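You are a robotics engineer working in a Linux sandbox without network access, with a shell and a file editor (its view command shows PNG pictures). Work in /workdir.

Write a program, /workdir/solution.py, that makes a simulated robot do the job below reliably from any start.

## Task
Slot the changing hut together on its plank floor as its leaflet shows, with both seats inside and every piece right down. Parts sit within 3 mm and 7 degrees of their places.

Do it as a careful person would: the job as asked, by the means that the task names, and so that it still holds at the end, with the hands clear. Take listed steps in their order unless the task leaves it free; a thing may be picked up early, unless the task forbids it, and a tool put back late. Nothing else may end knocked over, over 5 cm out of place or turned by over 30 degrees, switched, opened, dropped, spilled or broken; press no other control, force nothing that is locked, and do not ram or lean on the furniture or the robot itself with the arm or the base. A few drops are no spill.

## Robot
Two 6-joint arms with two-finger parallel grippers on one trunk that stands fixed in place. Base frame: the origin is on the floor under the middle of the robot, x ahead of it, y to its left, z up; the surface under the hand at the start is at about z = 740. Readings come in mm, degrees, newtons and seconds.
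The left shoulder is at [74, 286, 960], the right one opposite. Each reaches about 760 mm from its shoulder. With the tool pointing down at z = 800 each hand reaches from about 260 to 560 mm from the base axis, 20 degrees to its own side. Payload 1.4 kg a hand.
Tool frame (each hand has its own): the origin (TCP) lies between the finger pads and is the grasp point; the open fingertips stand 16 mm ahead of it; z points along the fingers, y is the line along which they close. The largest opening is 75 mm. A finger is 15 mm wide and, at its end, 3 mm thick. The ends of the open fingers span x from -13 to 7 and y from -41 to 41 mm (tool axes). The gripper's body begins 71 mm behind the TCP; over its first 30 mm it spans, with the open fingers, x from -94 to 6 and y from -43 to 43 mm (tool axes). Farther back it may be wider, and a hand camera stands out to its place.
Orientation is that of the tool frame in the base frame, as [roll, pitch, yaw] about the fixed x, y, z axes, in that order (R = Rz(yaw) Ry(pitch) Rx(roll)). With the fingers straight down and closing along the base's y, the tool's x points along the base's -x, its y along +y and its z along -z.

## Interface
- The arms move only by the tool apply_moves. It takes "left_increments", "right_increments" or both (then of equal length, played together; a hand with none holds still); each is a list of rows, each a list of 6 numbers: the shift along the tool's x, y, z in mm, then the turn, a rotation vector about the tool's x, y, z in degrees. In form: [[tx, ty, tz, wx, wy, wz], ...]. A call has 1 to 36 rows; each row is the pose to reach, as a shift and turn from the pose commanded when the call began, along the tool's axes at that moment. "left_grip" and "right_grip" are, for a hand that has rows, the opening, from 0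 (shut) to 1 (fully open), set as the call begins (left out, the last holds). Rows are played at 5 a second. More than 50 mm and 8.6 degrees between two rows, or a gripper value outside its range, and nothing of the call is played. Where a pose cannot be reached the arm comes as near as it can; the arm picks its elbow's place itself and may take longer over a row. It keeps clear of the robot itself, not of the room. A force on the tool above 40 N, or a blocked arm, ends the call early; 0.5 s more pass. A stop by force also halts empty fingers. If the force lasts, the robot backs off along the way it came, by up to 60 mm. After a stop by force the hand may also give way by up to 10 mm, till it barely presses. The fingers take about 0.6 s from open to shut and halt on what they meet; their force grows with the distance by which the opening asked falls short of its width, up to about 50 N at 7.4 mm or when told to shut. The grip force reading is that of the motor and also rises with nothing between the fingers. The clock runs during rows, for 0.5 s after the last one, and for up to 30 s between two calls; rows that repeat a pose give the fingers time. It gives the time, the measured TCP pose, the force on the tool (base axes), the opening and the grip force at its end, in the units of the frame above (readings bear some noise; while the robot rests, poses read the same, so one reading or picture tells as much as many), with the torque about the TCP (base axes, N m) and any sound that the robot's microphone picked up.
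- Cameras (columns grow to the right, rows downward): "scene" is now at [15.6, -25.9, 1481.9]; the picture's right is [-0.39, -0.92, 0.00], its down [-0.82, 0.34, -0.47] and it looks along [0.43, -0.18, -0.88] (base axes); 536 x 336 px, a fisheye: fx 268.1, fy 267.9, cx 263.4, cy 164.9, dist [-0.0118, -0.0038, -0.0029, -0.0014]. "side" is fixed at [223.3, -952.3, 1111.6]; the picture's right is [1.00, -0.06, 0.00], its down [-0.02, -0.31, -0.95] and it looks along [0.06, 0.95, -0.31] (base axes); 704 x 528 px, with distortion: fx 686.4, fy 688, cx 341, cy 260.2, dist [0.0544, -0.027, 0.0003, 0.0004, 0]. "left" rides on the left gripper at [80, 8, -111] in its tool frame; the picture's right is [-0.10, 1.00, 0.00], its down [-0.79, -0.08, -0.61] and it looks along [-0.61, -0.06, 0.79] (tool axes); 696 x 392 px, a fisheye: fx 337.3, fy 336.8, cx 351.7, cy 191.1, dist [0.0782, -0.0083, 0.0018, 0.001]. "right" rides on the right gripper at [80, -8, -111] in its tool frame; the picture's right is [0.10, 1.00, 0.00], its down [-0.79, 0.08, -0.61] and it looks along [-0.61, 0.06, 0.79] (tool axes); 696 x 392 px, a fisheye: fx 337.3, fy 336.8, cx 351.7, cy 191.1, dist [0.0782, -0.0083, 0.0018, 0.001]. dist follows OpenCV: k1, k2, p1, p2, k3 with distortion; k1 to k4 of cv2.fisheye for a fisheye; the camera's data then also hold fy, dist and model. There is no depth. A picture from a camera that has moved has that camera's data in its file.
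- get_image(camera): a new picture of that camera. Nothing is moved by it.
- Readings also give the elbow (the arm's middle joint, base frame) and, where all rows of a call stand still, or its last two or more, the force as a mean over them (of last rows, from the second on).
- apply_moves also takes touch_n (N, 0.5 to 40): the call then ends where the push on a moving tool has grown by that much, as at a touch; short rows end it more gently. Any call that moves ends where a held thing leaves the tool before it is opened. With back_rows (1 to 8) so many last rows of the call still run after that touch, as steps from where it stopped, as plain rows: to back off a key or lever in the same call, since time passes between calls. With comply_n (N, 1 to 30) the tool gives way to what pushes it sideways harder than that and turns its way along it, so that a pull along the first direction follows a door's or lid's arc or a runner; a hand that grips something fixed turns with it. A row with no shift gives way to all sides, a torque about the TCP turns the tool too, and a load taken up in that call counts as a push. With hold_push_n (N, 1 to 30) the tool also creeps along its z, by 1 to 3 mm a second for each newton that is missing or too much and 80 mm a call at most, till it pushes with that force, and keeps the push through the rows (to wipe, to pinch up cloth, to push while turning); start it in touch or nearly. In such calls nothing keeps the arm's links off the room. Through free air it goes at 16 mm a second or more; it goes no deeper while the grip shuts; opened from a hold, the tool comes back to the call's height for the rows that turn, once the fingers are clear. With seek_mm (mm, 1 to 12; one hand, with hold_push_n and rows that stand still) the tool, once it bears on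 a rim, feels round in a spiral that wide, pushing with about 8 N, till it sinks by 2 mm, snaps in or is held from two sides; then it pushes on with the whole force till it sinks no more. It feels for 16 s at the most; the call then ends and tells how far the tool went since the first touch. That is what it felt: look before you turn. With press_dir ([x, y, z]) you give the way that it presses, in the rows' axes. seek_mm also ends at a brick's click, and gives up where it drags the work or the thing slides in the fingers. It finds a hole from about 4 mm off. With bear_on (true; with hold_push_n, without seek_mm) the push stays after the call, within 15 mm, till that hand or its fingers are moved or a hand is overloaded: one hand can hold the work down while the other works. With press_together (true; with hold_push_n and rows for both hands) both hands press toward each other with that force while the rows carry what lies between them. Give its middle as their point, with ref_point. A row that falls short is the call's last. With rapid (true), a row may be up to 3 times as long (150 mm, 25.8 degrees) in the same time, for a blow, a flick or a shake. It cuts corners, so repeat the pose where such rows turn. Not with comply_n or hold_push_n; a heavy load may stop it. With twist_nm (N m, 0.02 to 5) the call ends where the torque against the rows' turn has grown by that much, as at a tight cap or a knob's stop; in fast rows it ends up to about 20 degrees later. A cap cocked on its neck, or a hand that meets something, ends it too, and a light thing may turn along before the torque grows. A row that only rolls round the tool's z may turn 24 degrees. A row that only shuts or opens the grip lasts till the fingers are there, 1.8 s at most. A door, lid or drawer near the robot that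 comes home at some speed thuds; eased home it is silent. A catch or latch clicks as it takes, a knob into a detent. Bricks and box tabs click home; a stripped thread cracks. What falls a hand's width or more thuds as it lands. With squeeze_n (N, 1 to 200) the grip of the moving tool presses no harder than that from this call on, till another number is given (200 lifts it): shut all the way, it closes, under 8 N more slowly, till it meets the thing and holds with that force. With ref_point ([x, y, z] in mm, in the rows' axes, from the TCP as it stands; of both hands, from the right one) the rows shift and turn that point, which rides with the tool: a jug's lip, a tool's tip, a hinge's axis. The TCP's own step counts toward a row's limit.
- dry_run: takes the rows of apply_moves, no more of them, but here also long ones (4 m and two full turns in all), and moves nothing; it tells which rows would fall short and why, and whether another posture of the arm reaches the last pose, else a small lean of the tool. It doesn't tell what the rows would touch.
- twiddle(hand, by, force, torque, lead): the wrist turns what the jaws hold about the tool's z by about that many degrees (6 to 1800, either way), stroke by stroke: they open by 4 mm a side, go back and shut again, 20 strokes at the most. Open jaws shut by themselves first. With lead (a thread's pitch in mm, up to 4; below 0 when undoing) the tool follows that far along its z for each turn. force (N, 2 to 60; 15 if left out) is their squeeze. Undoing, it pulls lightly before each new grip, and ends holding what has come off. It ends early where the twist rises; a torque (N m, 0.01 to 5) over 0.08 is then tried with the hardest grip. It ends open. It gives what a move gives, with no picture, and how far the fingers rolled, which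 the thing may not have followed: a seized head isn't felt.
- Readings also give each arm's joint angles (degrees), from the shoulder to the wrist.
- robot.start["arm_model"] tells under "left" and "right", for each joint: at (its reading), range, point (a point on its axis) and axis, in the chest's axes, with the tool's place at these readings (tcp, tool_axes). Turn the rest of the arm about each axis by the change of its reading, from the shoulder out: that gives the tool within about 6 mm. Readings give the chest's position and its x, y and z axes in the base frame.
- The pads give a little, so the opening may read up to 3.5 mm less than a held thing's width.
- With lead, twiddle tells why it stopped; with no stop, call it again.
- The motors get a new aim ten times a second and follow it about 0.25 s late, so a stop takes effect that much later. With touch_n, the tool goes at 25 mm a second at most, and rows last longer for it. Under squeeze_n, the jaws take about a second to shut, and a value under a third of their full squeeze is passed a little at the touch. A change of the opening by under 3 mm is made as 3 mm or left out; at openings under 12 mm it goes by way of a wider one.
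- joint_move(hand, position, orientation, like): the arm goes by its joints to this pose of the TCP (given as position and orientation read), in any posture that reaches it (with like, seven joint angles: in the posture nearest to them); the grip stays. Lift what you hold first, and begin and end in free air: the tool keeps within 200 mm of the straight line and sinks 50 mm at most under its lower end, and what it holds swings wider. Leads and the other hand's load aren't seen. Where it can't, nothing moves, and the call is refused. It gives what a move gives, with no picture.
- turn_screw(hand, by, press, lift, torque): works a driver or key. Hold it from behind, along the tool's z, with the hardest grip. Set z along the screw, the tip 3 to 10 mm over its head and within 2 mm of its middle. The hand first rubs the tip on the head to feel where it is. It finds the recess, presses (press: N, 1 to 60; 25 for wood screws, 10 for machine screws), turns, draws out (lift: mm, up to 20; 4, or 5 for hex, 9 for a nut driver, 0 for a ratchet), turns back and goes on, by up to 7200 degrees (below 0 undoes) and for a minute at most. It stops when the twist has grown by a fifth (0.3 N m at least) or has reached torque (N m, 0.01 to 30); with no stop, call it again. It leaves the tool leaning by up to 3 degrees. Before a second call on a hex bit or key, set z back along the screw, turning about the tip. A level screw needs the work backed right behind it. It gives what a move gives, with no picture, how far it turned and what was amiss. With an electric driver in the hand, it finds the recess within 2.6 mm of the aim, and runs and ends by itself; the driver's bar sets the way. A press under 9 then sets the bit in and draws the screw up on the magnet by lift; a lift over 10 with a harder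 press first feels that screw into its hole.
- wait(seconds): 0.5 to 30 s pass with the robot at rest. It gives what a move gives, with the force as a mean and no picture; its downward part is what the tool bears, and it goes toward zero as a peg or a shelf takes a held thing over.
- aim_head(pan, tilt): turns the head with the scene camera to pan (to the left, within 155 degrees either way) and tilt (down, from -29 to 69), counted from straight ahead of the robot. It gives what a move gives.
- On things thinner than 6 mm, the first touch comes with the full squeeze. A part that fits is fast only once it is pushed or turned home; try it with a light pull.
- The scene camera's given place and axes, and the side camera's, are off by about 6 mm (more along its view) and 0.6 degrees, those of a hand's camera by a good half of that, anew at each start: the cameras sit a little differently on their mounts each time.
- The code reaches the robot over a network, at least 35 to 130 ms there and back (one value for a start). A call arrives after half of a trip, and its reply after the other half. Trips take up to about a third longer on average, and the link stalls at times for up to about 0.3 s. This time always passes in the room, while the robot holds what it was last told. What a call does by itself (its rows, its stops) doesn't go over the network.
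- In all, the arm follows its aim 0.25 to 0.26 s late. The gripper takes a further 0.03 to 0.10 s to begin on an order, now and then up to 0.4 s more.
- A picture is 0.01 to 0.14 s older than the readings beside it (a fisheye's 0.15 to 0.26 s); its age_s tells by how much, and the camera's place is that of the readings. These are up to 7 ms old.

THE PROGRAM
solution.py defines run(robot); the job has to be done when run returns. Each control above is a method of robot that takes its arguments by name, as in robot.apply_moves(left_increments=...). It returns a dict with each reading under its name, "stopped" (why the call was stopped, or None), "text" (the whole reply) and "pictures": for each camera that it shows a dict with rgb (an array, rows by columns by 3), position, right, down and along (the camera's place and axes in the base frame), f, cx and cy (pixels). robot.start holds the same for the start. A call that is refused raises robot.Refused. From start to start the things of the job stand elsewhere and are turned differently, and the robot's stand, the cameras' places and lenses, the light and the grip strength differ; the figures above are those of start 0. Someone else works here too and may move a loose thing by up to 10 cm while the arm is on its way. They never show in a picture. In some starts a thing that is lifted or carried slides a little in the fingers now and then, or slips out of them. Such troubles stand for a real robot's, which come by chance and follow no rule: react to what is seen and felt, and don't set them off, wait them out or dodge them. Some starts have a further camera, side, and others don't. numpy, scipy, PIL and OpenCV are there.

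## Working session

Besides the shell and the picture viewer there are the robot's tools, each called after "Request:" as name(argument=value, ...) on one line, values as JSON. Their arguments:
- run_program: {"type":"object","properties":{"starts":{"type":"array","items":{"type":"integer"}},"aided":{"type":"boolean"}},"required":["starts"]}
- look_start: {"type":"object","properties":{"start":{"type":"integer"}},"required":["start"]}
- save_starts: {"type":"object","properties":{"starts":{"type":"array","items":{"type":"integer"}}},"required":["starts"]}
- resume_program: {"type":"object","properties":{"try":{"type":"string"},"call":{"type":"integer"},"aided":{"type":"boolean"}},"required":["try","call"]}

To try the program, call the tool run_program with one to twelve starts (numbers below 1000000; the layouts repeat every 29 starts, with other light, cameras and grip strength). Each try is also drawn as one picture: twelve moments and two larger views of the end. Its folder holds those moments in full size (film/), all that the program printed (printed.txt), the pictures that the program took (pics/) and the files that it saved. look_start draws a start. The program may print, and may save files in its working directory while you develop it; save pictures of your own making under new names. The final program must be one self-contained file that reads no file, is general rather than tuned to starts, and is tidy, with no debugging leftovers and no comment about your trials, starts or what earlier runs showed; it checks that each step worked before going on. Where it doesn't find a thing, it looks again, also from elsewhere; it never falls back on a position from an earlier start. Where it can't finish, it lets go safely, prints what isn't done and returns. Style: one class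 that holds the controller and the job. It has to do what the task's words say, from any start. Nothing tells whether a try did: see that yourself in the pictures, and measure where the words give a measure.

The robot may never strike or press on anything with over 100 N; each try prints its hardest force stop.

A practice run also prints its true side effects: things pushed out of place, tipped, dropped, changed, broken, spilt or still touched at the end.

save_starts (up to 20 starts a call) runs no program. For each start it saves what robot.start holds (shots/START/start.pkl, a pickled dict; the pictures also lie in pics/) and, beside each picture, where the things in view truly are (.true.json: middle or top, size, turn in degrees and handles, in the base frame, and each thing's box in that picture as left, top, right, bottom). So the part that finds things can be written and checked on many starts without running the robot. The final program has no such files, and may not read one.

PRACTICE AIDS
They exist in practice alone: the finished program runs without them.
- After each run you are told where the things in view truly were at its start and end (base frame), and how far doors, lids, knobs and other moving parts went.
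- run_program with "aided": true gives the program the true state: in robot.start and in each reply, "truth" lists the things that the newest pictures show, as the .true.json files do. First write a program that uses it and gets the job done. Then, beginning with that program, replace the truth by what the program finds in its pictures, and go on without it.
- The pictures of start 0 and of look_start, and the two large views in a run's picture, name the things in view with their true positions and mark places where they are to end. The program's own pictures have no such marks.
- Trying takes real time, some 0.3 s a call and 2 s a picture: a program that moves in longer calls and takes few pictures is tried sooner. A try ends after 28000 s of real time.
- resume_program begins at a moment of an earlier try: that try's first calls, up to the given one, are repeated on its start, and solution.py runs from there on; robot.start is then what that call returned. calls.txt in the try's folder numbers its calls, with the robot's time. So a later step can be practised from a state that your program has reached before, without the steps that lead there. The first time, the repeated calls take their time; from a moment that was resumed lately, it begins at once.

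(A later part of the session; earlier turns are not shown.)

```bash
cd /workdir; cat dev/src/15_arms.py dev/src/17_plan.py
```

```text
    # ---------------------------------------------------------------- arms

    def arm_of(self, name):
        """An arm's geometry, and what is known so far of how its true place differs from its readings."""
        start = self.robot.start
        model = start["arm_model"][name]
        chest, tool = frame(start["chest position"]), frame(model["tcp"])
        chest[:3, :3], tool[:3, :3] = (Rotation.from_matrix(np.transpose(axes)).as_matrix()
                                       for axes in (start["chest axes"], model["tool_axes"]))
        axes, limits = np.array(model["axis"])[JOINTS], np.array(model["range"])[JOINTS]
        doubts = [2] * 6 + [0, .3, .4, 1.5, 1.5, 0] + [.5] * 6 + [7] * 3 + [.5] * 3 + [1.5] * 3 + [.4] * 3
        arm = Record(name=name, chest=chest, flange=tool, axes=axes / norm(axes, axis=1, keepdims=True),
                     points=np.array(model["point"])[JOINTS], rest=np.array(model["at"])[JOINTS],
                     low=limits[:, 0] + (3, 3, 25, 2, 3, 3), high=limits[:, 1] - (3, 3, 3, 2, 3, 3),
                     errors=np.zeros(len(doubts)), doubt=np.diag(np.square(doubts)), rest_error=np.zeros(6),
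                     seen=NEUTRAL, part=None, hold=None)
        self.read(arm, start)
        arm.aim = arm.angles
        arm.mount = inv(self.posture(arm, arm.angles).read) @ self.base @ self.view_of(name, start["pictures"][name]).reading
        return arm

    def posture(self, arm, angles):
        """Where the motors put the tool at these angles (read), and where it then truly is (tool)."""
        pose, axes, points = self.base @ arm.chest, np.empty((6, 3)), np.empty((6, 3))
        for i, turn in enumerate(angles - arm.rest):
            axes[i], points[i] = pose[:3, :3] @ arm.axes[i], apply(pose, arm.points[i])
            joint = frame(turn=arm.axes[i] * turn)
            joint[:3, 3] = arm.points[i] - joint[:3, :3] @ arm.points[i]
            pose = pose @ joint
        read = pose @ arm.flange
        rates = twists(axes, points, read[:3, 3])
        masses = np.array([points[2], points[3], apply(read, (-35, 0, -100))])
        levers = cross(axes[:, None], masses - points[:, None])[..., 2]
        loads = (levers * (np.arange(6)[:, None] < (2, 3, 6))).sum(1) / 100
        shifts, own = np.eye(6), np.zeros((6, 6))
        shifts[:, 3:] = twists(np.eye(3), 0, read[:3, 3])
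        own[:3, :3] = own[3:, 3:] = read[:3, :3]
        terms = np.hstack([rates, rates * loads, rates * (angles - NEUTRAL) / 100, shifts, own])
        nearness = np.exp(-((angles - arm.seen) ** 2).sum() / 40 ** 2)
        return Record(read=read, tool=displaced(read, terms @ arm.errors + nearness * arm.rest_error),
                      axes=axes, points=points, rates=rates, terms=terms, friction=FRICTION + DRAG * np.abs(loads))

    def spread(self, arm):
        """How far the tool may be from where it is thought to be, as a covariance."""
        terms = self.posture(arm, arm.angles).terms
        return terms @ arm.doubt @ terms.T + np.diag(np.square([.9] * 3 + [.3] * 3))

    def learn(self, arm, tool, improve):
        """Takes note of the tool's true pose; with improve, also of the joints' offsets and sag that it tells of."""
        posture = self.posture(arm, arm.angles)
        error = difference(posture.read, tool)
        if improve:
            gain = arm.doubt @ posture.terms.T @ inv(self.spread(arm))
            arm.errors = arm.errors + gain @ (error - posture.terms @ arm.errors)
            arm.doubt = arm.doubt - gain @ posture.terms @ arm.doubt
        arm.rest_error, arm.seen = error - posture.terms @ arm.errors, arm.angles
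        self.update(arm)

    def update(self, arm):
        arm.tool = self.posture(arm, arm.angles).tool
        if arm.part:
            arm.part.pose = arm.tool @ arm.hold

    def read(self, arm, reply):
        """Takes an arm's readings. The tool's pose is read more finely than the joints, so it refines them."""
        pose = frame(reply[arm.name + "_position"])
        pose[:3, :3] = Rotation.from_euler("xyz", reply[arm.name + "_orientation"], degrees=True).as_matrix()
        angles = np.array(reply[arm.name + "_joint angles"])[JOINTS]
        posture = self.posture(arm, angles)
        miss = posture.rates.T @ difference(posture.read, self.base @ pose)
        arm.angles = angles + np.linalg.solve(posture.rates.T @ posture.rates + np.eye(6), miss)
        arm.gap = reply[arm.name + "_finger_gap"]
        self.update(arm)

    def solve(self, arm, goal, angles=NEUTRAL, hold=SAME):
        """Joint angles that bring the tool, or what it holds, to the goal, and the miss. At a limit the turn gives way."""
        weights = np.array([1, 1, 1, .3, .3, .3])
        for turn in range(30):
            posture = self.posture(arm, angles)
            pose = posture.tool @ hold
            miss, rates = difference(pose, goal), twists(posture.axes, posture.points, pose[:3, 3]) * weights[:, None]
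            for _ in range(4):
                step = np.linalg.solve(rates.T @ rates + 1e-3 * np.eye(6), rates.T @ (miss * weights))
                blocked = (angles <= arm.low) & (step < 0) | (angles >= arm.high) & (step > 0)
                if not blocked.any():
                    break
                rates[:, blocked] = 0
            size = np.abs(step).max()
            angles = np.clip(angles + step * 20 / max(size, 20), arm.low, arm.high)
            if size < .02 or turn > 8 and size < .01 * norm(miss):
                break
        return angles, miss

    # -------------------------------------------------------------- moving

    def play(self, arm, path, **options):
        """Commands one set of joint angles after the other, with rows between them where a step is too long."""
        path = [arm.aim] + list(path)
        path = [angles for a, b, step in zip(path, path[1:], np.diff(self.lengths(arm, path)))
                for angles in np.linspace(a, b, int(step / 41) + 2)[1:]]
        for first in range(0, len(path), 36):
            command = inv(self.posture(arm, arm.aim).read)
            rows = [six(command @ self.posture(arm, angles).read).tolist() for angles in path[first:first + 36]]
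            try:
                reply = self.robot.apply_moves(**{arm.name + "_increments": rows}, **options)
            except self.robot.Refused as refusal:
                raise Trouble(f"the {arm.name} arm refused a move ({refusal})") from None
            arm.aim = path[first + len(rows) - 1]
            for each in self.arms:
                self.read(each, reply)
            if reply["stopped"] or "out of reach" in reply["text"]:
                self.anchor(arm)
                raise Trouble(f"the {arm.name} arm stopped short ({reply['stopped'] or 'out of reach'})")

    def anchor(self, arm):
        """Sends an arm to where it has stopped, so that its command is known again."""
        arm.aim = arm.angles
        pose, like = inv(self.base) @ self.posture(arm, arm.aim).read, np.zeros(7)
        like[JOINTS] = arm.aim
        with suppress(self.robot.Refused):
            self.robot.joint_move(hand=arm.name, position=pose[:3, 3].tolist(), like=like.tolist(),
                                  orientation=Rotation.from_matrix(pose[:3, :3]).as_euler("xyz", degrees=True).tolist())

    def relax(self, arm):
        """Commands an arm to where it is, so that it stops pressing."""
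        self.play(arm, [arm.angles])

    def lengths(self, arm, path):
        """The way along a path, in mm, with a degree counted as 5 mm."""
        poses = [self.posture(arm, angles).read for angles in path]
        steps = np.array([difference(a, b) for a, b in zip(poses, poses[1:])]).reshape(-1, 2, 3)
        return np.r_[0, np.cumsum((norm(steps, axis=2) * (1, 5)).max(1) + 1e-6)]

    def follow(self, arm, path, pace):
        """Goes along a path by about pace mm a row, leading each joint by what its friction holds it back."""
        lengths = self.lengths(arm, path)
        if lengths[-1] < 1:
            return
        speeds = np.ones(int(lengths[-1] / pace) + 3)
        speeds[[0, -1]], speeds[[1, -2]] = .3, .7
        rows = between(path, lengths, np.r_[0, np.cumsum(speeds)] * lengths[-1] / speeds.sum())
        rows = [row + .9 * self.posture(arm, row).friction * np.clip(step / .03, -1, 1)
                for row, step in zip(rows[1:], np.diff(rows, axis=0))]
        self.play(arm, rows + [rows[-1], path[-1]])

    def shake(self, arm, path, swings):
        """Goes along a short path, swinging the joints to and fro so that friction does not hold them off it."""
        posture, count = self.posture(arm, path[-1]), 4 * swings
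        axes, ticks = posture.axes, np.arange(count + 8)
        signs = np.sign([1, 1, -axes[1] @ axes[2], -axes[1] @ axes[3], 1, -axes[0] @ axes[5] + 1e-9])
        sizes = np.interp(ticks, (0, count, count + 8), (1.4, 1.15, .7)) * np.resize([-1, -1, 1, 1], len(ticks))
        rows = between(path, np.linspace(0, count, len(path)), ticks) + sizes[:, None] * signs * posture.friction
        self.play(arm, list(rows) + [path[-1]])

    def line(self, arm, angles, goal, hold=SAME):
        """Joint angles along the straight line from a posture to a goal."""
        start = self.posture(arm, angles).tool @ hold
        step, path = difference(start, goal), [angles]
        for share in np.linspace(0, 1, int(norm(step[:3]) / 15) + 2)[1:]:
            path.append(self.solve(arm, displaced(start, share * step), path[-1], hold)[0])
        return path

    def glide(self, arm, goal, hold=SAME):
        """Brings the tool, or what it holds, straight and slowly to the goal."""
        self.follow(arm, self.line(arm, arm.aim, goal, hold), 8)

    def reach(self, arm, goal):
        """Glides the tool to the goal, and shakes it till it rests close to it."""
        self.glide(arm, goal)
        angles = arm.aim
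        for allowed in 1.5, 2, 2.5, 3, 3.5:
            miss = six(inv(self.posture(arm, angles).tool) @ arm.tool)[:3]
            if norm(miss) < allowed:
                break
            if miss[2] < -12:
                self.glide(arm, withdrawn(goal))
                raise Trouble("something is in the fingers' way")
            self.shake(arm, [arm.aim, arm.aim + .3 * (angles - arm.angles) * (allowed > 1.5)], 2)

    def travel(self, arm, angles):
        """Takes an arm to a posture by a clear way, after the other arm has made room."""
        for mover, goal in [(self.other(arm), PARKED)] * (angles is not PARKED) + [(arm, angles)]:
            if np.abs(mover.aim - goal).max() > .5:
                path = self.route(mover, goal)
                if path is None:
                    raise Trouble(f"the {mover.name} arm has no clear way")
                self.follow(mover, path, 28)

    def fingers(self, arm, gap, **options):
        self.play(arm, [arm.aim] * 3, **{arm.name + "_grip": min(gap / 75, 1)}, **options)

    def other(self, arm):
        return self.arms[arm is self.arms[0]]

    # ------------------------------------------------------------ planning

    def hand(self, tool, gap):
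        """The bodies of a gripper."""
        fingers = [body(mesh, tool @ frame((0, side * gap / 2, 0)), masks=True) for side, mesh in self.finger.items()]
        return fingers + [body(mesh, tool, masks=True) for mesh in self.palm]

    def bulk(self, arm, angles, gap):
        """An arm as convex solids, with the room that the other arm has to leave it."""
        posture = self.posture(arm, angles)
        joints = np.vstack([posture.points[0] - (0, 0, 60), posture.points[1:5]])
        cube = np.array(list(product((-1, 1), repeat=3)))
        ball = np.vstack([cube / np.sqrt(3), np.eye(3), -np.eye(3)])
        return ([b.shape.planes @ inv(b.pose) - (0, 0, 0, 28) for b in self.hand(posture.tool, gap)]
                + [hull(joints[i:i + 2, None] + 75 * ball) for i in range(4)])

    def obstacles(self, without=None):
        """The table with all that stands on it, room for the leaflet and the other toys, and the robot's body.

        The table and the board are taken a little smaller, as the fingertips may brush them.
        """
        leaflet = hull([(x, y, z) for y in (-900, 900) for x, z in ((140, -22), (340, 245), (340, -22))])
        fixed = [block(*extent[:6]) + (0, 0, 0, 2) for extent in GROUND] + [leaflet, block(-400, 400, -900, -475, -22, 90)]
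        return (fixed + [block(*extent) @ inv(self.base) for extent in TRUNK]
                + [p.shape.planes @ inv(p.pose) for p in self.parts if p is not without and p.pose is not None])

    @staticmethod
    def distance(points, solids):
        """For each point, about how far it is from the nearest solid."""
        planes = np.vstack(solids).astype("f4")
        heights = planes[:, :3] @ points.T.astype("f4") + planes[:, 3:]
        ends = np.cumsum([len(s) for s in solids])
        return np.min([heights[end - len(s):end].max(0) for s, end in zip(solids, ends)], 0)

    def clearance(self, arm, angles, gap, solids, load=False):
        """The room around an arm, and with load around its piece. Wrist and camera are to keep more than the fingers."""
        posture = self.posture(arm, angles)
        hand = np.vstack([points + (0, side * gap / 2, 0) for side, points in self.finger_skin.items()] + [self.palm_skin])
        links = np.vstack([np.linspace(*posture.points[i:i + 2], 8) for i in (2, 3)])
        points = [apply(posture.tool, hand), links]
        margins = [np.clip(-hand[:, 2] / 15, 0, 8), np.full(len(links), 45)]
        if load and arm.part:
            points.append(apply(posture.tool @ arm.hold, arm.part.skin))
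            margins.append(np.zeros(len(points[-1])))
        room = (self.distance(np.vstack(points), solids) - np.concatenate(margins)).min()
        commanded = apply(posture.read, hand)
        upper_arm = np.vstack([posture.points[0], np.linspace(*posture.points[1:3], 14)])
        own = min(self.distance(apply(inv(self.base), commanded), [self.beam.shape.planes]).min() - 6,
                  cdist(commanded, upper_arm).min() - 52)
        return room if own > 0 else min(room, own)

    def route(self, arm, angles, others=()):
        """A low way up, across and down that keeps clear of everything and of these other solids, or None."""
        other = self.other(arm)
        solids = self.obstacles(arm.part) + self.bulk(other, other.angles, other.gap) + list(others)
        rooms = [self.clearance(arm, end, arm.gap, solids, True) for end in (arm.aim, angles)]
        front = apply(self.base, (BEAM[1], 0, 0))[0]
        best, least = None, -12
        for height in 85, 110, 140, 170, 200, 240, 280, 50, -50:
            legs = []
            for end in arm.aim, angles:
                pose = self.posture(arm, end).tool
                rise = max(height - pose[2, 3], 0)
                forward = np.clip(front + 130 - pose[0, 3], 0, max(rise - 20, 0))
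                legs.append(self.line(arm, end, frame((forward, 0, rise)) @ pose) if rise else [end])
            count = int(np.abs(legs[0][-1] - legs[1][-1]).max() / 2.5) + 2
            path = legs[0][:-1] + list(np.linspace(legs[0][-1], legs[1][-1], count)) + legs[1][-2::-1]
            ways = self.lengths(arm, path)
            needs = np.minimum(np.minimum(rooms[0] + .2 * ways, rooms[1] + .2 * (ways[-1] - ways)) - 2, 20)
            spare = 0
            for i in np.random.default_rng(0).permutation(len(path)):
                room = self.clearance(arm, path[i], arm.gap, solids, True)
                spare = min(spare, room - needs[i] if room >= min(needs[i], 4) else -np.inf)
                if spare <= least:
                    break
            if spare > least:
                best, least = path, spare
            if least > -1:
                break
        return best

    def opening(self, arm, part, grip, angles):
        """How far to open the fingers round a piece: half way to where they would touch something else."""
        solids = self.obstacles(part)
        touch = next((spare for spare in range(24, 72, 4) if self.clearance(arm, angles, grip.width + spare, solids) < 0), 72)
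        return grip.width + touch / 2

    @staticmethod
    def hover(part, goal):
        """Where a piece is held, clear of everything, to be looked at before it is put down."""
        return frame((-part.away, 0, part.guides[0][0] + 17)) @ goal

    @staticmethod
    def lifted(part, tool):
        """The tool after a piece is lifted: a loose one along the fingers, any other straight out of its slot."""
        return tool @ frame((0, 0, -LIFT)) if part.loose else raised(tool, LIFT)

    def stations(self, arm, tool, above):
        """Gives the joint angles and the miss for the tool at a grip, above it, and drawn back from it."""
        angles = NEUTRAL
        for pose in tool, above, withdrawn(tool):
            angles, miss = self.solve(arm, pose, angles)
            yield angles, miss

    def rate(self, arm, tool, above, width, give, care, solids):
        """The cost of the postures at one end of a move: how tilted and stretched they are, and how tight the room."""
        cost, postures = 0, []
        for (angles, miss), tilt, weight in zip(self.stations(arm, tool, above), (give, give + 5, 20), (1, .3, 0)):
            reached = norm(miss[:3]) < 1 and norm(miss[3:]) < tilt
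            room = self.clearance(arm, angles, width + 12, solids) if reached else 0
            if room < .5:
                return np.inf, None
            cost += 8 * norm(miss[3:]) / tilt + weight * (care * (max(75 - angles[2], 0) / 18) ** 2 + 8 / (room + 1))
            postures.append(angles)
        return cost, postures

    def taking(self, arm, part, source, grip, solids):
        """The move's first half. Close to the beam the hand may lean away from it; a loose piece follows the pads."""
        cramped = part.loose and (inv(self.base) @ source)[0, 3] < BEAM[1] + 90
        for lean in (0, 10, 20)[:3 if cramped else 1]:
            approach = grip.pose @ frame(turn=(np.copysign(lean, (source @ grip.pose)[0, 1]), 0, 0))
            tool = source @ approach
            cost, postures = self.rate(arm, tool, self.lifted(part, tool), grip.width, 16 - lean / 2, .4, solids)
            if postures:
                return Record(arm=arm, part=part, grip=grip, source=source, approach=approach, postures=postures,
                              cost=grip.cost + cost + lean / 3)
        return None

    def best_move(self, part, source, goals, enough):
        """The best hand and grip to take a piece to one of these goals, or one whose cost is low enough; else None."""
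        solids = self.obstacles(part)
        best, least = None, np.inf
        for grip, arm in product(sorted(part.grips, key=lambda grip: grip.cost), self.arms):
            if least < max(enough, grip.cost + 1):
                break
            downward = [goal for goal in goals if max((source @ grip.pose)[2, 2], (goal @ grip.pose)[2, 2]) < -.3]
            move = downward and self.taking(arm, part, source, grip, solids)
            for goal in downward:
                if move and least > max(enough, move.cost + 1):
                    cost = move.cost + self.rate(arm, goal @ grip.pose, self.hover(part, goal) @ grip.pose, grip.width,
                                                 part.give, 1, solids)[0]
                    if cost < least:
                        best, least, move.goal = move, cost, goal
        return best

    def plan(self, part):
        """A piece's next move: to its place in the hut or, failing that, to a free stop from which it can go on."""
        move = self.best_move(part, part.pose, part.goals, 0)
        if move:
            return move
        solids, onward = self.obstacles(part), part.goals
        for kind in part.stops:
            free = [stop for stop in kind if norm(difference(part.pose, stop)) > 15
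                    and self.distance(apply(raised(stop, 22), part.skin), solids).min() > 3]
            untried = free
            for _ in range(4):
                move = self.best_move(part, part.pose, untried, 12)
                if not move:
                    break
                if self.best_move(part, move.goal, onward, 99):
                    return move
                untried = [stop for stop in untried if stop is not move.goal]
            onward = onward + free
        raise Trouble("no hand can take it to its place")

    def viewpoints(self, arm, point, solids, yaws, pitches, distances, sides=(0,)):
        """Clear postures in which a hand's camera sees the point just below the open fingers, or to a side of them."""
        for yaw, pitch, side in product(yaws, pitches, sides):
            turn = hand_pose((0, 0, 0), yaw, pitch)
            for distance in distances:
                sight = arm.mount[:3, 3] + distance * np.array([-.41, side, .91]) / np.hypot(1, side)
                angles, miss = self.solve(arm, frame(point - apply(turn, sight)) @ turn)
                if norm(miss) < 5 and self.clearance(arm, angles, 75, solids) > 25:
                    yield angles
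                    break

    def lookouts(self, arm, point, yaws, pitches):
        """Viewpoints that keep the hand above anything that may lie on the table unseen."""
        solids = self.obstacles() + [block(-300, 200, -500, 500, -20, 60)]
        return self.viewpoints(arm, point, solids, yaws, pitches, (290, 340, 400))

    def way_to_watch(self, move):
        """The free hand's way to where its camera best sees what the working hand's own camera can't, or None."""
        arm, watcher, part, grip = move.arm, self.other(move.arm), move.part, inv(move.arm.hold)
        busy = [solid for angles, _ in self.stations(arm, move.goal @ grip, self.hover(part, move.goal) @ grip)
                for solid in self.bulk(arm, angles, 45)]
        busy += [part.shape.planes @ inv(pose) for pose in (move.goal, self.hover(part, move.goal))]
        pose = raised(move.goal, part.guides[-1][0] + 10)
        tool = pose @ grip
        things = [(part.shape, pose)] + [(b.shape, b.pose) for b in self.hand(tool, move.grip.width) + [self.beam] + [
            p for p in self.parts if p is not part and p.pose is not None and norm(p.pose[:2, 3]) < 150]]
        point = apply(pose, (0, 0, part.skin[:, 2].mean() / 2))

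        def worth(angles):
            seat = self.posture(watcher, angles).tool
            camera = seat @ watcher.mount
            own = [(b.shape, b.pose) for b in self.hand(seat, 75)]
            seen = (self.render(self.lenses[watcher.name], camera, things + own)[2] == 0).sum()
            sight = (point - camera[:3, 3]) / norm(point - camera[:3, 3])
            return np.sqrt(seen) * (.3 + abs(sight @ tool[:3, 1]))

        inward = -np.sign(self.posture(watcher, NEUTRAL).points[0, 1] - self.base[1, 3])
        postures = self.viewpoints(watcher, point, self.obstacles(part) + busy, inward * np.arange(-20, 131, 25),
                                   (10, 25, 40), (210, 260, 320, 380), (-.45, 0, .45))
        postures = sorted(postures, key=worth, reverse=True)[2 * len(part.troubles):]
        paths = (self.route(watcher, angles, busy) for angles in postures[:12])
        return next((path for path in paths if path), None)
```

```bash
cd /workdir; cat dev/src/20_vision.py dev/src/25_seeing.py dev/src/90_run.py
```

```text
    # ------------------------------------------------------------ pictures

    def lens_of(self, camera, picture):
        """A camera's optics, with four rays for each pixel."""
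        if camera not in self.lenses:
            height, width = picture["rgb"].shape[:2]
            lens = Record(poly=np.r_[np.asarray(picture["dist"])[3::-1], 1], size=(width, height),
                          focal=np.array([picture["f"], picture["fy"]]), centre=np.array([picture["cx"], picture["cy"]]))
            row, column = np.mgrid[:2 * height, :2 * width]
            pixels = np.stack([column / 2 - .25 + (row % 2 - .5) / 4, row / 2 - .25 - (column % 2 - .5) / 4], -1)
            rays = unproject(lens, pixels).astype("f4")
            lens.ray_x, lens.ray_y = rays[..., 0].copy(), rays[..., 1].copy()
            self.lenses[camera] = lens
        return self.lenses[camera]

    @staticmethod
    def tones(rgb, blur):
        """Brightness and two colour contrasts on a log scale, which light and shade shift but don't stretch."""
        logs = np.log(cv2.GaussianBlur(rgb.astype("f4"), (0, 0), blur) + 25)
        return logs @ np.array([[.33, 1, .5], [.33, -1, .5], [.33, 0, -1]], "f4")

    @staticmethod
    def slopes(tones):
        return np.stack([cv2.Sobel(tones, -1, 1, 0) / 8, cv2.Sobel(tones, -1, 0, 1) / 8], -1)

    def view_of(self, camera, picture):
        reading = np.eye(4)
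        axes = np.array([picture["right"], picture["down"], picture["along"]]).T
        reading[:3, :3], reading[:3, 3] = Rotation.from_matrix(axes).as_matrix(), picture["position"]
        return Record(camera=camera, lens=self.lens_of(camera, picture), rgb=picture["rgb"], reading=reading,
                      tones=self.tones(picture["rgb"], .6), pose=None)

    @staticmethod
    def render(lens, camera_pose, things):
        """Draws (shape, pose) pairs. Gives the picture and, for each ray, 1 / depth and the thing it meets."""
        nearness = np.zeros(lens.ray_x.shape, "f4")
        label = np.zeros(lens.ray_x.shape, "i2")
        colours, owners = [TABLE], [-1]
        to_camera = inv(camera_pose)
        for index, (mesh, pose) in enumerate(things):
            seen = to_camera @ pose
            rims, normals = apply(seen, mesh.rims), mesh.normals @ seen[:3, :3].T
            offsets = (normals * rims[mesh.starts[:-1]]).sum(1)
            pixels = 2 * project(lens, rims)
            low, high = (f.reduceat(pixels, mesh.starts[:-1]) for f in (np.minimum, np.maximum))
            margin = 3 + (high - low).max(1, keepdims=True) ** 2 / 8000
            low, high = (np.clip(v, 0, 2 * np.array(lens.size)).astype(int) for v in (low - margin, high + margin))
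            ahead = np.maximum.reduceat(rims[:, 2], mesh.starts[:-1]) > 5
            upness = mesh.normals @ pose[2, :3]
            shaded = mesh.colours * np.interp(upness, (-1, 0, 1), (.4, .55, 1))[:, None]
            for i in np.flatnonzero((offsets < -1e-3) & ahead & (high > low).all(1)):
                window = np.s_[low[i, 1]:high[i, 1], low[i, 0]:high[i, 0]]
                x, y = lens.ray_x[window], lens.ray_y[window]
                corners = rims[mesh.starts[i]:mesh.starts[i + 1]:4].tolist()
                a, b, c = (normals[i] / offsets[i]).tolist()
                near = a * x + b * y + c
                hit = near > (0 if mesh.opening[i] else nearness[window])
                for (px, py, pz), (qx, qy, qz) in zip(corners, corners[1:] + corners[:1]):
                    hit &= (py * qz - pz * qy) * x + (pz * qx - px * qz) * y <= py * qx - px * qy
                np.copyto(nearness[window], 0 if mesh.opening[i] else near, where=hit)
                np.copyto(label[window], len(colours), where=hit)
                colours.append(shaded[i])
                owners.append(index)
        image = cv2.resize(np.array(colours).astype("u1")[label], lens.size, interpolation=cv2.INTER_AREA)
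        return image, nearness, np.array(owners, "i1")[label]

    @staticmethod
    def profiles(tones, pixels, normals, reach):
        """The change of the tones across edges, from -reach to reach pixels."""
        steps = np.arange(-reach - .5, reach + 1)[None, :, None] * normals[:, None] + pixels[:, None]
        along = normals[:, None, ::-1] * (1, -1)
        lines = sum(cv2.remap(tones, (steps + shift * along).astype("f4"), None, cv2.INTER_LINEAR,
                              borderMode=cv2.BORDER_REPLICATE) for shift in (-1, 0, 1))
        return np.diff(lines, axis=1) / 3

    def edges(self, view, bodies):
        """Points on the drawn edges of the bodies that have a weight, each with the profile it should show."""
        image, nearness, owner = self.render(view.lens, view.pose, [(b.shape, b.pose) for b in bodies])
        tones = self.tones(image, 1.0)
        slopes = self.slopes(tones)
        xx, xy, yy = (cv2.GaussianBlur((slopes[..., i] * slopes[..., j]).sum(2), (0, 0), 1.0)
                      for i, j in ((0, 0), (0, 1), (1, 1)))
        strength = np.sqrt((slopes ** 2).sum((2, 3)))
        straight = np.hypot(xx - yy, 2 * xy) > .6 * (xx + yy)
        height, width = strength.shape
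        cells = (strength * straight)[:height // 4 * 4, :width // 4 * 4].reshape(height // 4, 4, -1, 4)
        cells = cells.swapaxes(1, 2).reshape(height // 4, -1, 16)
        row, column = np.nonzero(cells.max(2) > .02)
        best = cells[row, column].argmax(1)
        row, column = 4 * row + best // 4, 4 * column + best % 4
        keep = (row > 4) & (row < height - 5) & (column > 4) & (column < width - 5)
        row, column = row[keep], column[keep]
        angle = np.arctan2(2 * xy[row, column], (xx - yy)[row, column]) / 2
        normals = np.stack([np.cos(angle), np.sin(angle)], 1)
        dx, dy = np.rint(normals).astype(int).T
        keep = strength[row, column] >= np.maximum(strength[row + dy, column + dx], strength[row - dy, column - dx])
        rows, columns = (np.stack([2 * v[:, None] + offset.ravel() for v, offset in
                                   zip((row, column), np.mgrid[-2:4, -2:4])]))
        near, owners = nearness[rows, columns], owner[rows, columns]
        body = owners[np.arange(len(row)), near.argmax(1)]
        weights = np.array([b.weight for b in bodies] + [0])
        masks = np.array([b.masks for b in bodies] + [False])
        masked = cv2.dilate(masks[owner[::2, ::2]].astype("u1"), np.ones((11, 11)))[row, column]
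        keep &= (weights[body] > 0) & ((masked == 0) | masks[body])
        own = (owners == body[:, None]) & (near > .97 * near.max(1, keepdims=True))
        depth = own.sum(1) / ((near * own).sum(1) + 1e-9)
        pixels, normals, body = np.stack([column, row], 1)[keep].astype(float), normals[keep], body[keep]
        found = Record(body=body, pixels=pixels, normals=normals, weight=weights[body], image=image,
                       points=apply(view.pose, unproject(view.lens, pixels) * depth[keep, None]), expected=None)
        if len(body):
            found.expected = self.profiles(tones, pixels, normals, 3)
            found.slope = np.einsum("nij,nj->ni", slopes[row, column][keep], normals)
        return found

    def matches(self, view, pixels, normals, expected, reach):
        """For each edge and each shift across it: how well its profile fits there, and the exact shift."""
        windows = np.lib.stride_tricks.sliding_window_view(self.profiles(view.tones, pixels, normals, reach + 4), 7, 1)
        expected = expected * np.hanning(11)[2:-2, None]
        size = norm(expected, axis=(1, 2))[:, None] + 1e-9
        overlap = np.einsum("nsck,nkc->ns", windows, expected) / size
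        likeness = overlap / np.sqrt(np.einsum("nsck,nsck->ns", windows, windows) + (.35 * size) ** 2 + .02 ** 2)
        before, peak, after = overlap[:, :-2], overlap[:, 1:-1], overlap[:, 2:]
        quality = np.where((peak >= before) & (peak > after), np.clip(likeness[:, 1:-1], 0, 1) ** 3, 0)
        fraction = np.clip((after - before) / (2 * np.maximum(2 * peak - before - after, 1e-6)), -.5, .5)
        return quality, np.arange(-reach, reach + 1) + fraction

    @staticmethod
    def align(quality, places, rates, weight, state):
        """The change of the unknowns that lays the edges on their matches, heeding ever nearer matches only."""
        change = np.zeros(len(state))
        for width in np.geomspace(.35 * quality.shape[1], .8, 10):
            belief = quality * np.exp(-.5 * ((places - (rates @ change)[:, None]) / width) ** 2)
            total = belief.sum(1)
            trust = weight * total / (total + .08) * belief.max(1) ** .3 / max(width, 1) ** 2
            information = rates.T @ (rates * trust[:, None]) + np.eye(len(state))
            change = np.linalg.solve(information, rates.T @ (trust * (belief * places).sum(1) / (total + 1e-9)) - state)
        misses = places - (rates @ change)[:, None]
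        return change, information, (quality * np.exp(-.5 * (misses / 1.2) ** 2)).max(1)

    @staticmethod
    def motion(view, found, bodies, unknowns):
        """How the edge points move in the picture with each unknown, in pixels for each of its sigmas."""
        to_camera = inv(view.pose)
        seen = apply(to_camera, found.points)
        flow = np.stack([project(view.lens, seen + step) - project(view.lens, seen - step)
                         for step in np.eye(3) / 2], -1) @ to_camera[:3, :3]
        columns = []
        for unknown in unknowns:
            moves = [any(b is m for m in unknown.moves) for b in bodies]
            sign = np.array(moves, float)[found.body] - any(view is m for m in unknown.moves)
            arm = found.points - unknown.pose[:3, 3]
            axes = unknown.pose[:3, :3].T
            shifts = np.concatenate([np.tile(axes, (len(arm), 1, 1)), np.radians(np.cross(axes, arm[:, None]))], 1)
            columns.append(sign[:, None, None] * (flow @ shifts.swapaxes(1, 2)) @ unknown.spread)
        return np.concatenate(columns, 2)

    def search(self, view, found, motion, state):
        """Tries a grid of larger steps along the least certain directions, refines the best ones, and picks one."""
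        odds = found.weight * np.minimum(norm(found.slope, axis=1), .1) ** 2
        chosen = np.random.default_rng(0).choice(len(odds), min(len(odds), 400), False, odds / odds.sum())
        motion, pixels, normals = motion[chosen], found.pixels[chosen], found.normals[chosen]
        _, gains, directions = np.linalg.svd(motion.reshape(-1, motion.shape[2]) / np.sqrt(len(motion)), False)
        gains, directions = gains[:4], directions[:4]
        cell = 2.
        while np.prod(2 * np.floor(3 * gains / cell) + 1) > 9000:
            cell *= 1.1
        counts = np.floor(3 * gains / cell).astype(int)
        grid = np.stack(np.meshgrid(*[np.arange(-n, n + 1) * cell / (g + 1e-9) for n, g in zip(counts, gains)],
                                    indexing="ij"), -1).reshape(-1, len(gains))
        grid = grid[norm(grid, axis=1) <= 3.3]
        steps = grid @ directions
        slopes = self.slopes(self.tones(view.rgb, .9))
        slopes /= np.sqrt((slopes ** 2).sum((2, 3), keepdims=True) + .03 ** 2)
        field = cv2.GaussianBlur(slopes.reshape(*slopes.shape[:2], 6), (0, 0), cell / 3)
        wanted = (found.slope[chosen, :, None] * normals[:, None]).reshape(-1, 6).astype("f4")
        wanted /= np.sqrt((wanted ** 2).sum(1, keepdims=True) + .03 ** 2)
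        spots = np.rint(pixels + np.einsum("nij,hj->hni", motion, steps, optimize=True)).astype(int)
        spots = np.clip(spots, 0, np.array(view.lens.size) - 1)
        scores = np.einsum("hnc,nc->h", field[spots[..., 1], spots[..., 0]], wanted)
        scores *= 1 - .02 * ((steps + state) ** 2).sum(1)
        rates, weight = np.einsum("ni,nij->nj", normals, motion), found.weight[chosen]
        results = []
        while len(results) < 14 and scores.max() > -np.inf:
            best = scores.argmax()
            scores[norm((grid - grid[best]) * gains, axis=1) < 1.5 * cell] = -np.inf
            step = steps[best]
            for reach in (int(cell) + 3, 3):
                matched = self.matches(view, pixels + motion @ step, normals, found.expected[chosen], reach)
                change, _, support = self.align(*matched, rates, weight, state + step)
                step = step + change
            results.append((support.mean() * (1 - .01 * ((step + state) ** 2).sum()), step))
        return max(results, key=lambda result: result[0])[1]

    def fit(self, views, unknowns, wide=False, passes=(6, 3)):
        """Moves cameras and bodies, within the unknowns' spreads, till the drawing lies on the pictures.

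        views are (view, bodies) pairs. Each body is left with the share of its edges that were found (score),
        each unknown with what it has moved (step) and the spread that remains (left).
        """
        ends = np.cumsum([u.spread.shape[1] for u in unknowns])
        state = np.zeros(ends[-1])
        information = np.eye(len(state))

        def advance(change):
            state[:] += change
            for unknown, part in zip(unknowns, np.split(change, ends[:-1])):
                shift = nudged(unknown.pose, unknown.spread @ part) @ inv(unknown.pose)
                for thing in [unknown] + unknown.moves:
                    thing.pose = shift @ thing.pose

        for view, bodies in views[:wide]:
            found = self.edges(view, bodies)
            if len(found.body) > 5:
                advance(self.search(view, found, self.motion(view, found, bodies, unknowns), state))
        for reach in passes:
            sets = [(view, bodies, self.edges(view, bodies)) for view, bodies in views]
            for view, bodies, found in sets:
                view.drawing = found.image
                for body in bodies:
                    body.score, body.count = 0, 0
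            sets = [s for s in sets if len(s[2].body)]
            if not sets:
                break
            rates = np.vstack([np.einsum("ni,nij->nj", f.normals, self.motion(v, f, b, unknowns)) for v, b, f in sets])
            matched = [self.matches(v, f.pixels, f.normals, f.expected, reach) for v, _, f in sets]
            weight = np.concatenate([f.weight for _, _, f in sets])
            change, information, support = self.align(*map(np.vstack, zip(*matched)), rates, weight, state)
            advance(change)
            good = support > .08
            names = np.concatenate([np.array([id(b) for b in bodies])[f.body] for _, bodies, f in sets])
            for body in (b for _, bodies, _ in sets for b in bodies):
                body.count = int((names == id(body)).sum())
                body.score = good[names == id(body)].sum() / max(body.count, 1)
            self.last_fit = Record(sets=sets, good=good, matched=matched, moved=rates @ change)
        covariance = inv(information)
        for unknown, part in zip(unknowns, np.split(np.arange(len(state)), ends[:-1])):
            unknown.step = unknown.spread @ state[part]
            unknown.left = unknown.spread @ np.linalg.cholesky(covariance[np.ix_(part, part)])

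    @staticmethod
    def unknown(pose, spread, *moves):
        """A shift and turn along the axes of pose, of these cameras and bodies, with its sigmas."""
        spread = np.asarray(spread, float)
        return Record(pose=pose, spread=np.diag(spread) if spread.ndim == 1 else spread, moves=list(moves))

    # -------------------------------------------------------------- seeing

    def picture(self, camera):
        return self.view_of(camera, self.robot.get_image(camera=camera)["pictures"][camera])

    def find_board(self):
        """Finds the work board in the head's picture. The robot's own beam shows how the camera truly sits."""
        for pan, tilt, yaws in (0, 69, [0]), (-15, 62, [0, -8, 8]), (15, 62, [0, -16, 16]):
            self.robot.aim_head(pan=pan, tilt=tilt)
            view = self.picture("scene")
            results = []
            for yaw, x, y in product(yaws, (360, 440, 520), (-120, -30, 60)):
                view.pose = view.reading
                board, floor = (body(thing.shape, flat(x, y, 762, yaw), 1) for thing in (self.board, self.floor))
                beam = body(self.beam.shape, SAME, 0, True)
                scene = [(view, [board, floor, beam])]
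                self.fit(scene, [self.unknown(board.pose, (20, 20, 2, .2, .2, 1.5), board, floor)], True, (5, 3))
                beam.weight = .5
                self.fit(scene, [self.unknown(board.pose, (15, 15, 1, .1, .1, 1), board, floor),
                                 self.unknown(view.pose, (5, 5, 7, .5, .5, .5), view)], False, (8, 4, 3))
                results.append((self.share([board, floor]), board.pose))
            score, pose = max(results, key=lambda result: result[0])
            if score > .45:
                self.base = self.beam.pose = inv(pose)
                return
        raise Trouble("the work board is not to be seen")

    @staticmethod
    def share(bodies):
        """The share of these bodies' edges that the last fit has found."""
        return sum(b.score * b.count for b in bodies) / max(sum(b.count for b in bodies), 1)

    def find_camera(self, arm):
        """Finds how a hand's camera sits, from the open fingers in its picture."""
        view = self.picture(arm.name)
        view.pose = arm.mount
        hand = self.hand(SAME, arm.gap)
        for finger in hand[:2]:
            finger.weight = 1
        self.fit([(view, hand)], [self.unknown(SAME, (3, 3, 3, .05, .05, .05), view)], True, (6, 3))
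        if min(finger.score for finger in hand[:2]) < .55:
            return False
        arm.mount = view.pose
        return True

    def look(self, arms, part=None, spread=None, improve=True):
        """Takes a picture with each of these hands, and finds where the hands and, within spread, the piece truly are.

        Gives the views. A piece that is not recognised keeps its pose and no longer counts as seen.
        """
        views = [self.picture(arm.name) for arm in arms]
        hands = {arm.name: self.hand(arm.tool, arm.gap) for arm in self.arms}
        parts = [p for p in self.parts if p.pose is not None]
        bodies = [self.board, self.beam] + parts + [b for hand in hands.values() for b in hand]
        floor = self.floor.pose

        def weigh(scenery, chosen):
            self.board.weight = scenery
            for p in parts:
                p.masks = p is part or not p.seen or self.holder(p) is not None
                p.weight = chosen * (p is part) if p.masks else scenery * (.01 if p.loose else p.trust)

        places = []
        for arm, view in zip(arms, views):
            weigh(1, 0)
            places.append(self.find_hand(arm, view, bodies, hands[arm.name]))
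            for p in parts:
                if places[-1].found and (p.loose or p is self.floor) and p.count > 50 and p.score < .3:
                    p.seen = False
        if part:
            self.find_piece(part, spread, [(view, bodies) for view in views], dict(zip((a.name for a in arms), places)), weigh)
        for arm, view, place in zip(arms, views, places):
            view.found = place.found
            if part and part.seen and arm.part is part:
                arm.hold = inv(place.pose) @ part.pose
            if place.found or part and part.seen:
                self.learn(arm, place.pose, improve and place.found)
            self.update(arm)
        self.carry_along(floor, part)
        return views

    def find_hand(self, arm, view, bodies, hand):
        """Moves a hand, with its camera and its piece, till the scene lies on its picture. The floor may have slid."""
        view.pose = arm.tool @ arm.mount
        moves = [view] + hand + [arm.part] * bool(arm.part)
        things, firm = moves + [self.floor], [b for b in bodies if b.weight >= 1]
        before = [thing.pose for thing in things]
        own = np.kron(np.eye(2), arm.tool[:3, :3])
        spread = np.linalg.cholesky(own.T @ self.spread(arm) @ own)
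        best = Record(pose=arm.tool, left=spread, moves=moves, found=False, worth=.55, poses=before, scores=[])
        for scale, slide in (1, .3), (2.5, .3), (1.5, 4):
            place = self.unknown(arm.tool, scale * spread, *moves)
            floor = self.unknown(self.floor.pose, (slide, slide, 0, 0, 0, slide / 4), self.floor)
            self.fit([(view, bodies)], [place, floor], True, (6, 3) if norm(spread[:3]) < 5 else (8, 4, 3))
            vars(place).update(found=True, worth=self.share(firm) - .02 * (scale + slide - 1.3),
                               poses=[thing.pose for thing in things])
            if place.worth > best.worth and sum(b.count for b in firm) > 60:
                best = place
            for thing, pose in zip(things, before):
                thing.pose = pose
            if best is place and all(b.score > .6 for b in firm if b.count > 40):
                break
        for thing, pose in zip(things, best.poses):
            thing.pose = pose
        return best

    def find_piece(self, part, spread, scenes, places, weigh):
        """Moves a piece till it lies on the pictures: at first alone, then together with the hands."""
        before, holder = part.pose, self.holder(part)
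        for scenery in 0, 1:
            weigh(scenery, 1)
            shift = self.unknown(places[holder.name].pose if holder else part.pose, spread, part)
            hands = [self.unknown(p.pose, p.left * (1 + 3 * scenery * p.found), *p.moves) for p in places.values()]
            self.fit(scenes, [shift] + hands, not scenery, (4, 3) if scenery else (7,))
            for place, moved in zip(places.values(), hands):
                place.pose = moved.pose
        part.seen = bool(part.score > .5 and part.count > 12)
        if not part.seen:
            part.pose = before

    def on_floor(self, pose):
        return (np.abs(inv(self.floor.pose) @ pose)[:2, 3] < (95, 110)).all()

    def carry_along(self, before, fitted):
        """Moves what is on the plank floor as the floor has moved, and the places on a piece as that piece has."""
        after, self.floor.pose = self.floor.pose, before
        shift = after @ inv(before)
        for part in self.steps:
            if part is not fitted and not part.loose and not self.holder(part) and self.on_floor(part.pose):
                part.pose = shift @ part.pose
            for place in filter(self.on_floor, part.goals + sum(part.stops, [])):
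                place[:] = shift @ place
                if part.host and not part.host.loose:
                    place[:3, 3] = apply(part.host.pose, (0, 0, 48.5))
        self.floor.pose = after

    def patches(self, view, colour):
        """The pixels whose hue is nearer to this colour than to any other of the scene."""
        palette = np.array([colour] + [c for c in PALETTE if c != colour], float)
        shades = self.tones((palette[:, None, None] * np.array([1, .7, .45])[:, None, None]).reshape(-1, 1, 3), .01)
        grey = np.abs(view.drawing - np.array(GREY)).max(2) < 3
        cast = np.median(view.tones[grey], 0) - self.tones(np.array([[GREY]]), 1)[0, 0] if grey.sum() > 500 else 0
        hues = (view.tones - cast)[..., 1:]
        nearest = np.argmin([((hues - shade) ** 2).sum(2) for shade in shades[:, 0, 1:]], 0)
        return cv2.morphologyEx((nearest < 3).astype("u1"), cv2.MORPH_OPEN, np.ones((2, 2)))

    def ground(self, x, y):
        tops = [top for x0, x1, y0, y1, _, top, _ in GROUND if x0 < x < x1 and y0 < y < y1]
        return 0 if self.on_floor(flat(x, y, 0)) else max(tops)

    def spot(self, part, arm, view):
        """Looks for a loose piece among the patches of its colour, trying each way that it may lie."""
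        mask = self.patches(view, part.colour)
        others = [self.board, self.beam] + [p for p in self.parts if p.seen]
        others = [body(b.shape, b.pose) for b in others] + self.hand(arm.tool, arm.gap)
        twins = [(p.shape, p.pose) for p in self.parts if p.colour == part.colour and p.seen]
        known = cv2.dilate((self.render(view.lens, view.pose, twins)[2][::2, ::2] >= 0).astype("u1"), np.ones((15, 15)))
        count, labels, stats, _ = cv2.connectedComponentsWithStats(cv2.dilate(mask * (1 - known), np.ones((7, 7))))
        painted_on = part.shape.rims[np.repeat((part.shape.colours == part.colour).all(1), np.diff(part.shape.starts))]
        best, most = None, .3
        for label in 1 + np.argsort(-stats[1:, cv2.CC_STAT_AREA])[:8]:
            patch = (labels == label) & (mask > 0)
            if patch.sum() < 60:
                continue
            rays = unproject(view.lens, np.argwhere(patch)[:, ::-1]) @ view.pose[:3, :3].T
            for lie in part.lies:
                level = apply(lie, painted_on).mean(0)
                points = view.pose[:3, 3] + rays * (level[2] - 18 - view.pose[2, 3]) / rays[:, 2:]
                x, y, _ = points.mean(0)
                if not (-300 < x < 200 and -480 < y < 480):
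                    continue
                long = np.linalg.eigh(np.cov(points[:, :2].T))[1][:, 1]
                pose = flat(x, y, self.ground(x, y), np.degrees(np.arctan2(long[1], long[0]))) @ frame(-level * (1, 1, 0))
                guess = body(part.shape, pose @ lie, 1)
                size = np.ptp(part.skin[:, 0])
                for spread in (size / 7, size / 7, 2, .1, .1, 6), (2, 2, 2, .5, .5, 2):
                    self.fit([(view, others + [guess])], [self.unknown(guess.pose @ inv(lie), spread, guess)], True, (5, 3))
                drawn = self.patches(Record(tones=self.tones(view.drawing, .6), drawing=view.drawing), part.colour)
                drawn = (drawn > known) & (cv2.dilate(patch.astype("u1"), np.ones((41, 41))) > 0)
                worth = guess.score * (guess.count > 20) * (drawn & patch).sum() / (drawn | patch).sum()
                if worth > most:
                    best, most = guess.pose, worth
        if best is not None:
            part.pose, part.seen, part.loose = best, True, True

    def find(self, part):
        """Looks for a piece where it was last, then from one lookout after the other, and notes what else turns up."""
        left, right = self.arms
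        spots = [(right, -110, -200), (right, -150, -360), (right, -140, -60), (right, -20, -330), (left, -120, 120),
                 (right, 40, -120), (left, 0, 260), (right, -170, -250), (right, -100, -420)]
        spots = [(arm, np.array([x, y, -16])) for arm, x, y in spots] * bool(part.lies)
        if part.pose is not None:
            middle = apply(part.pose, part.skin.mean(0))
            spots = [(arm, middle) for arm in (self.arms if middle[1] > 0 else (right, left))] + spots
        spread = (30, 30, .1, .1, .1, 6) if part is self.floor else (3, 3, 2, 2, 2, 3)
        for yaws, (arm, point) in product(([0, 30, -30], [70, -70, 50, -50]), spots):
            angles = None if arm.part else next(self.lookouts(arm, point, yaws, (-10, 5, 20, 35)), None)
            if angles is None:
                continue
            self.fingers(arm, 75)
            self.travel(arm, angles)
            view, = self.look([arm], None if part.pose is None else part, spread)
            for missing in self.steps:
                if view.found and missing.lies and not missing.seen and not self.holder(missing):
                    self.spot(missing, arm, view)
            if part.seen:
                return
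        raise Trouble(f"the {part.name} is not to be seen")

def run(robot):
    HutBuilder(robot).build()
```

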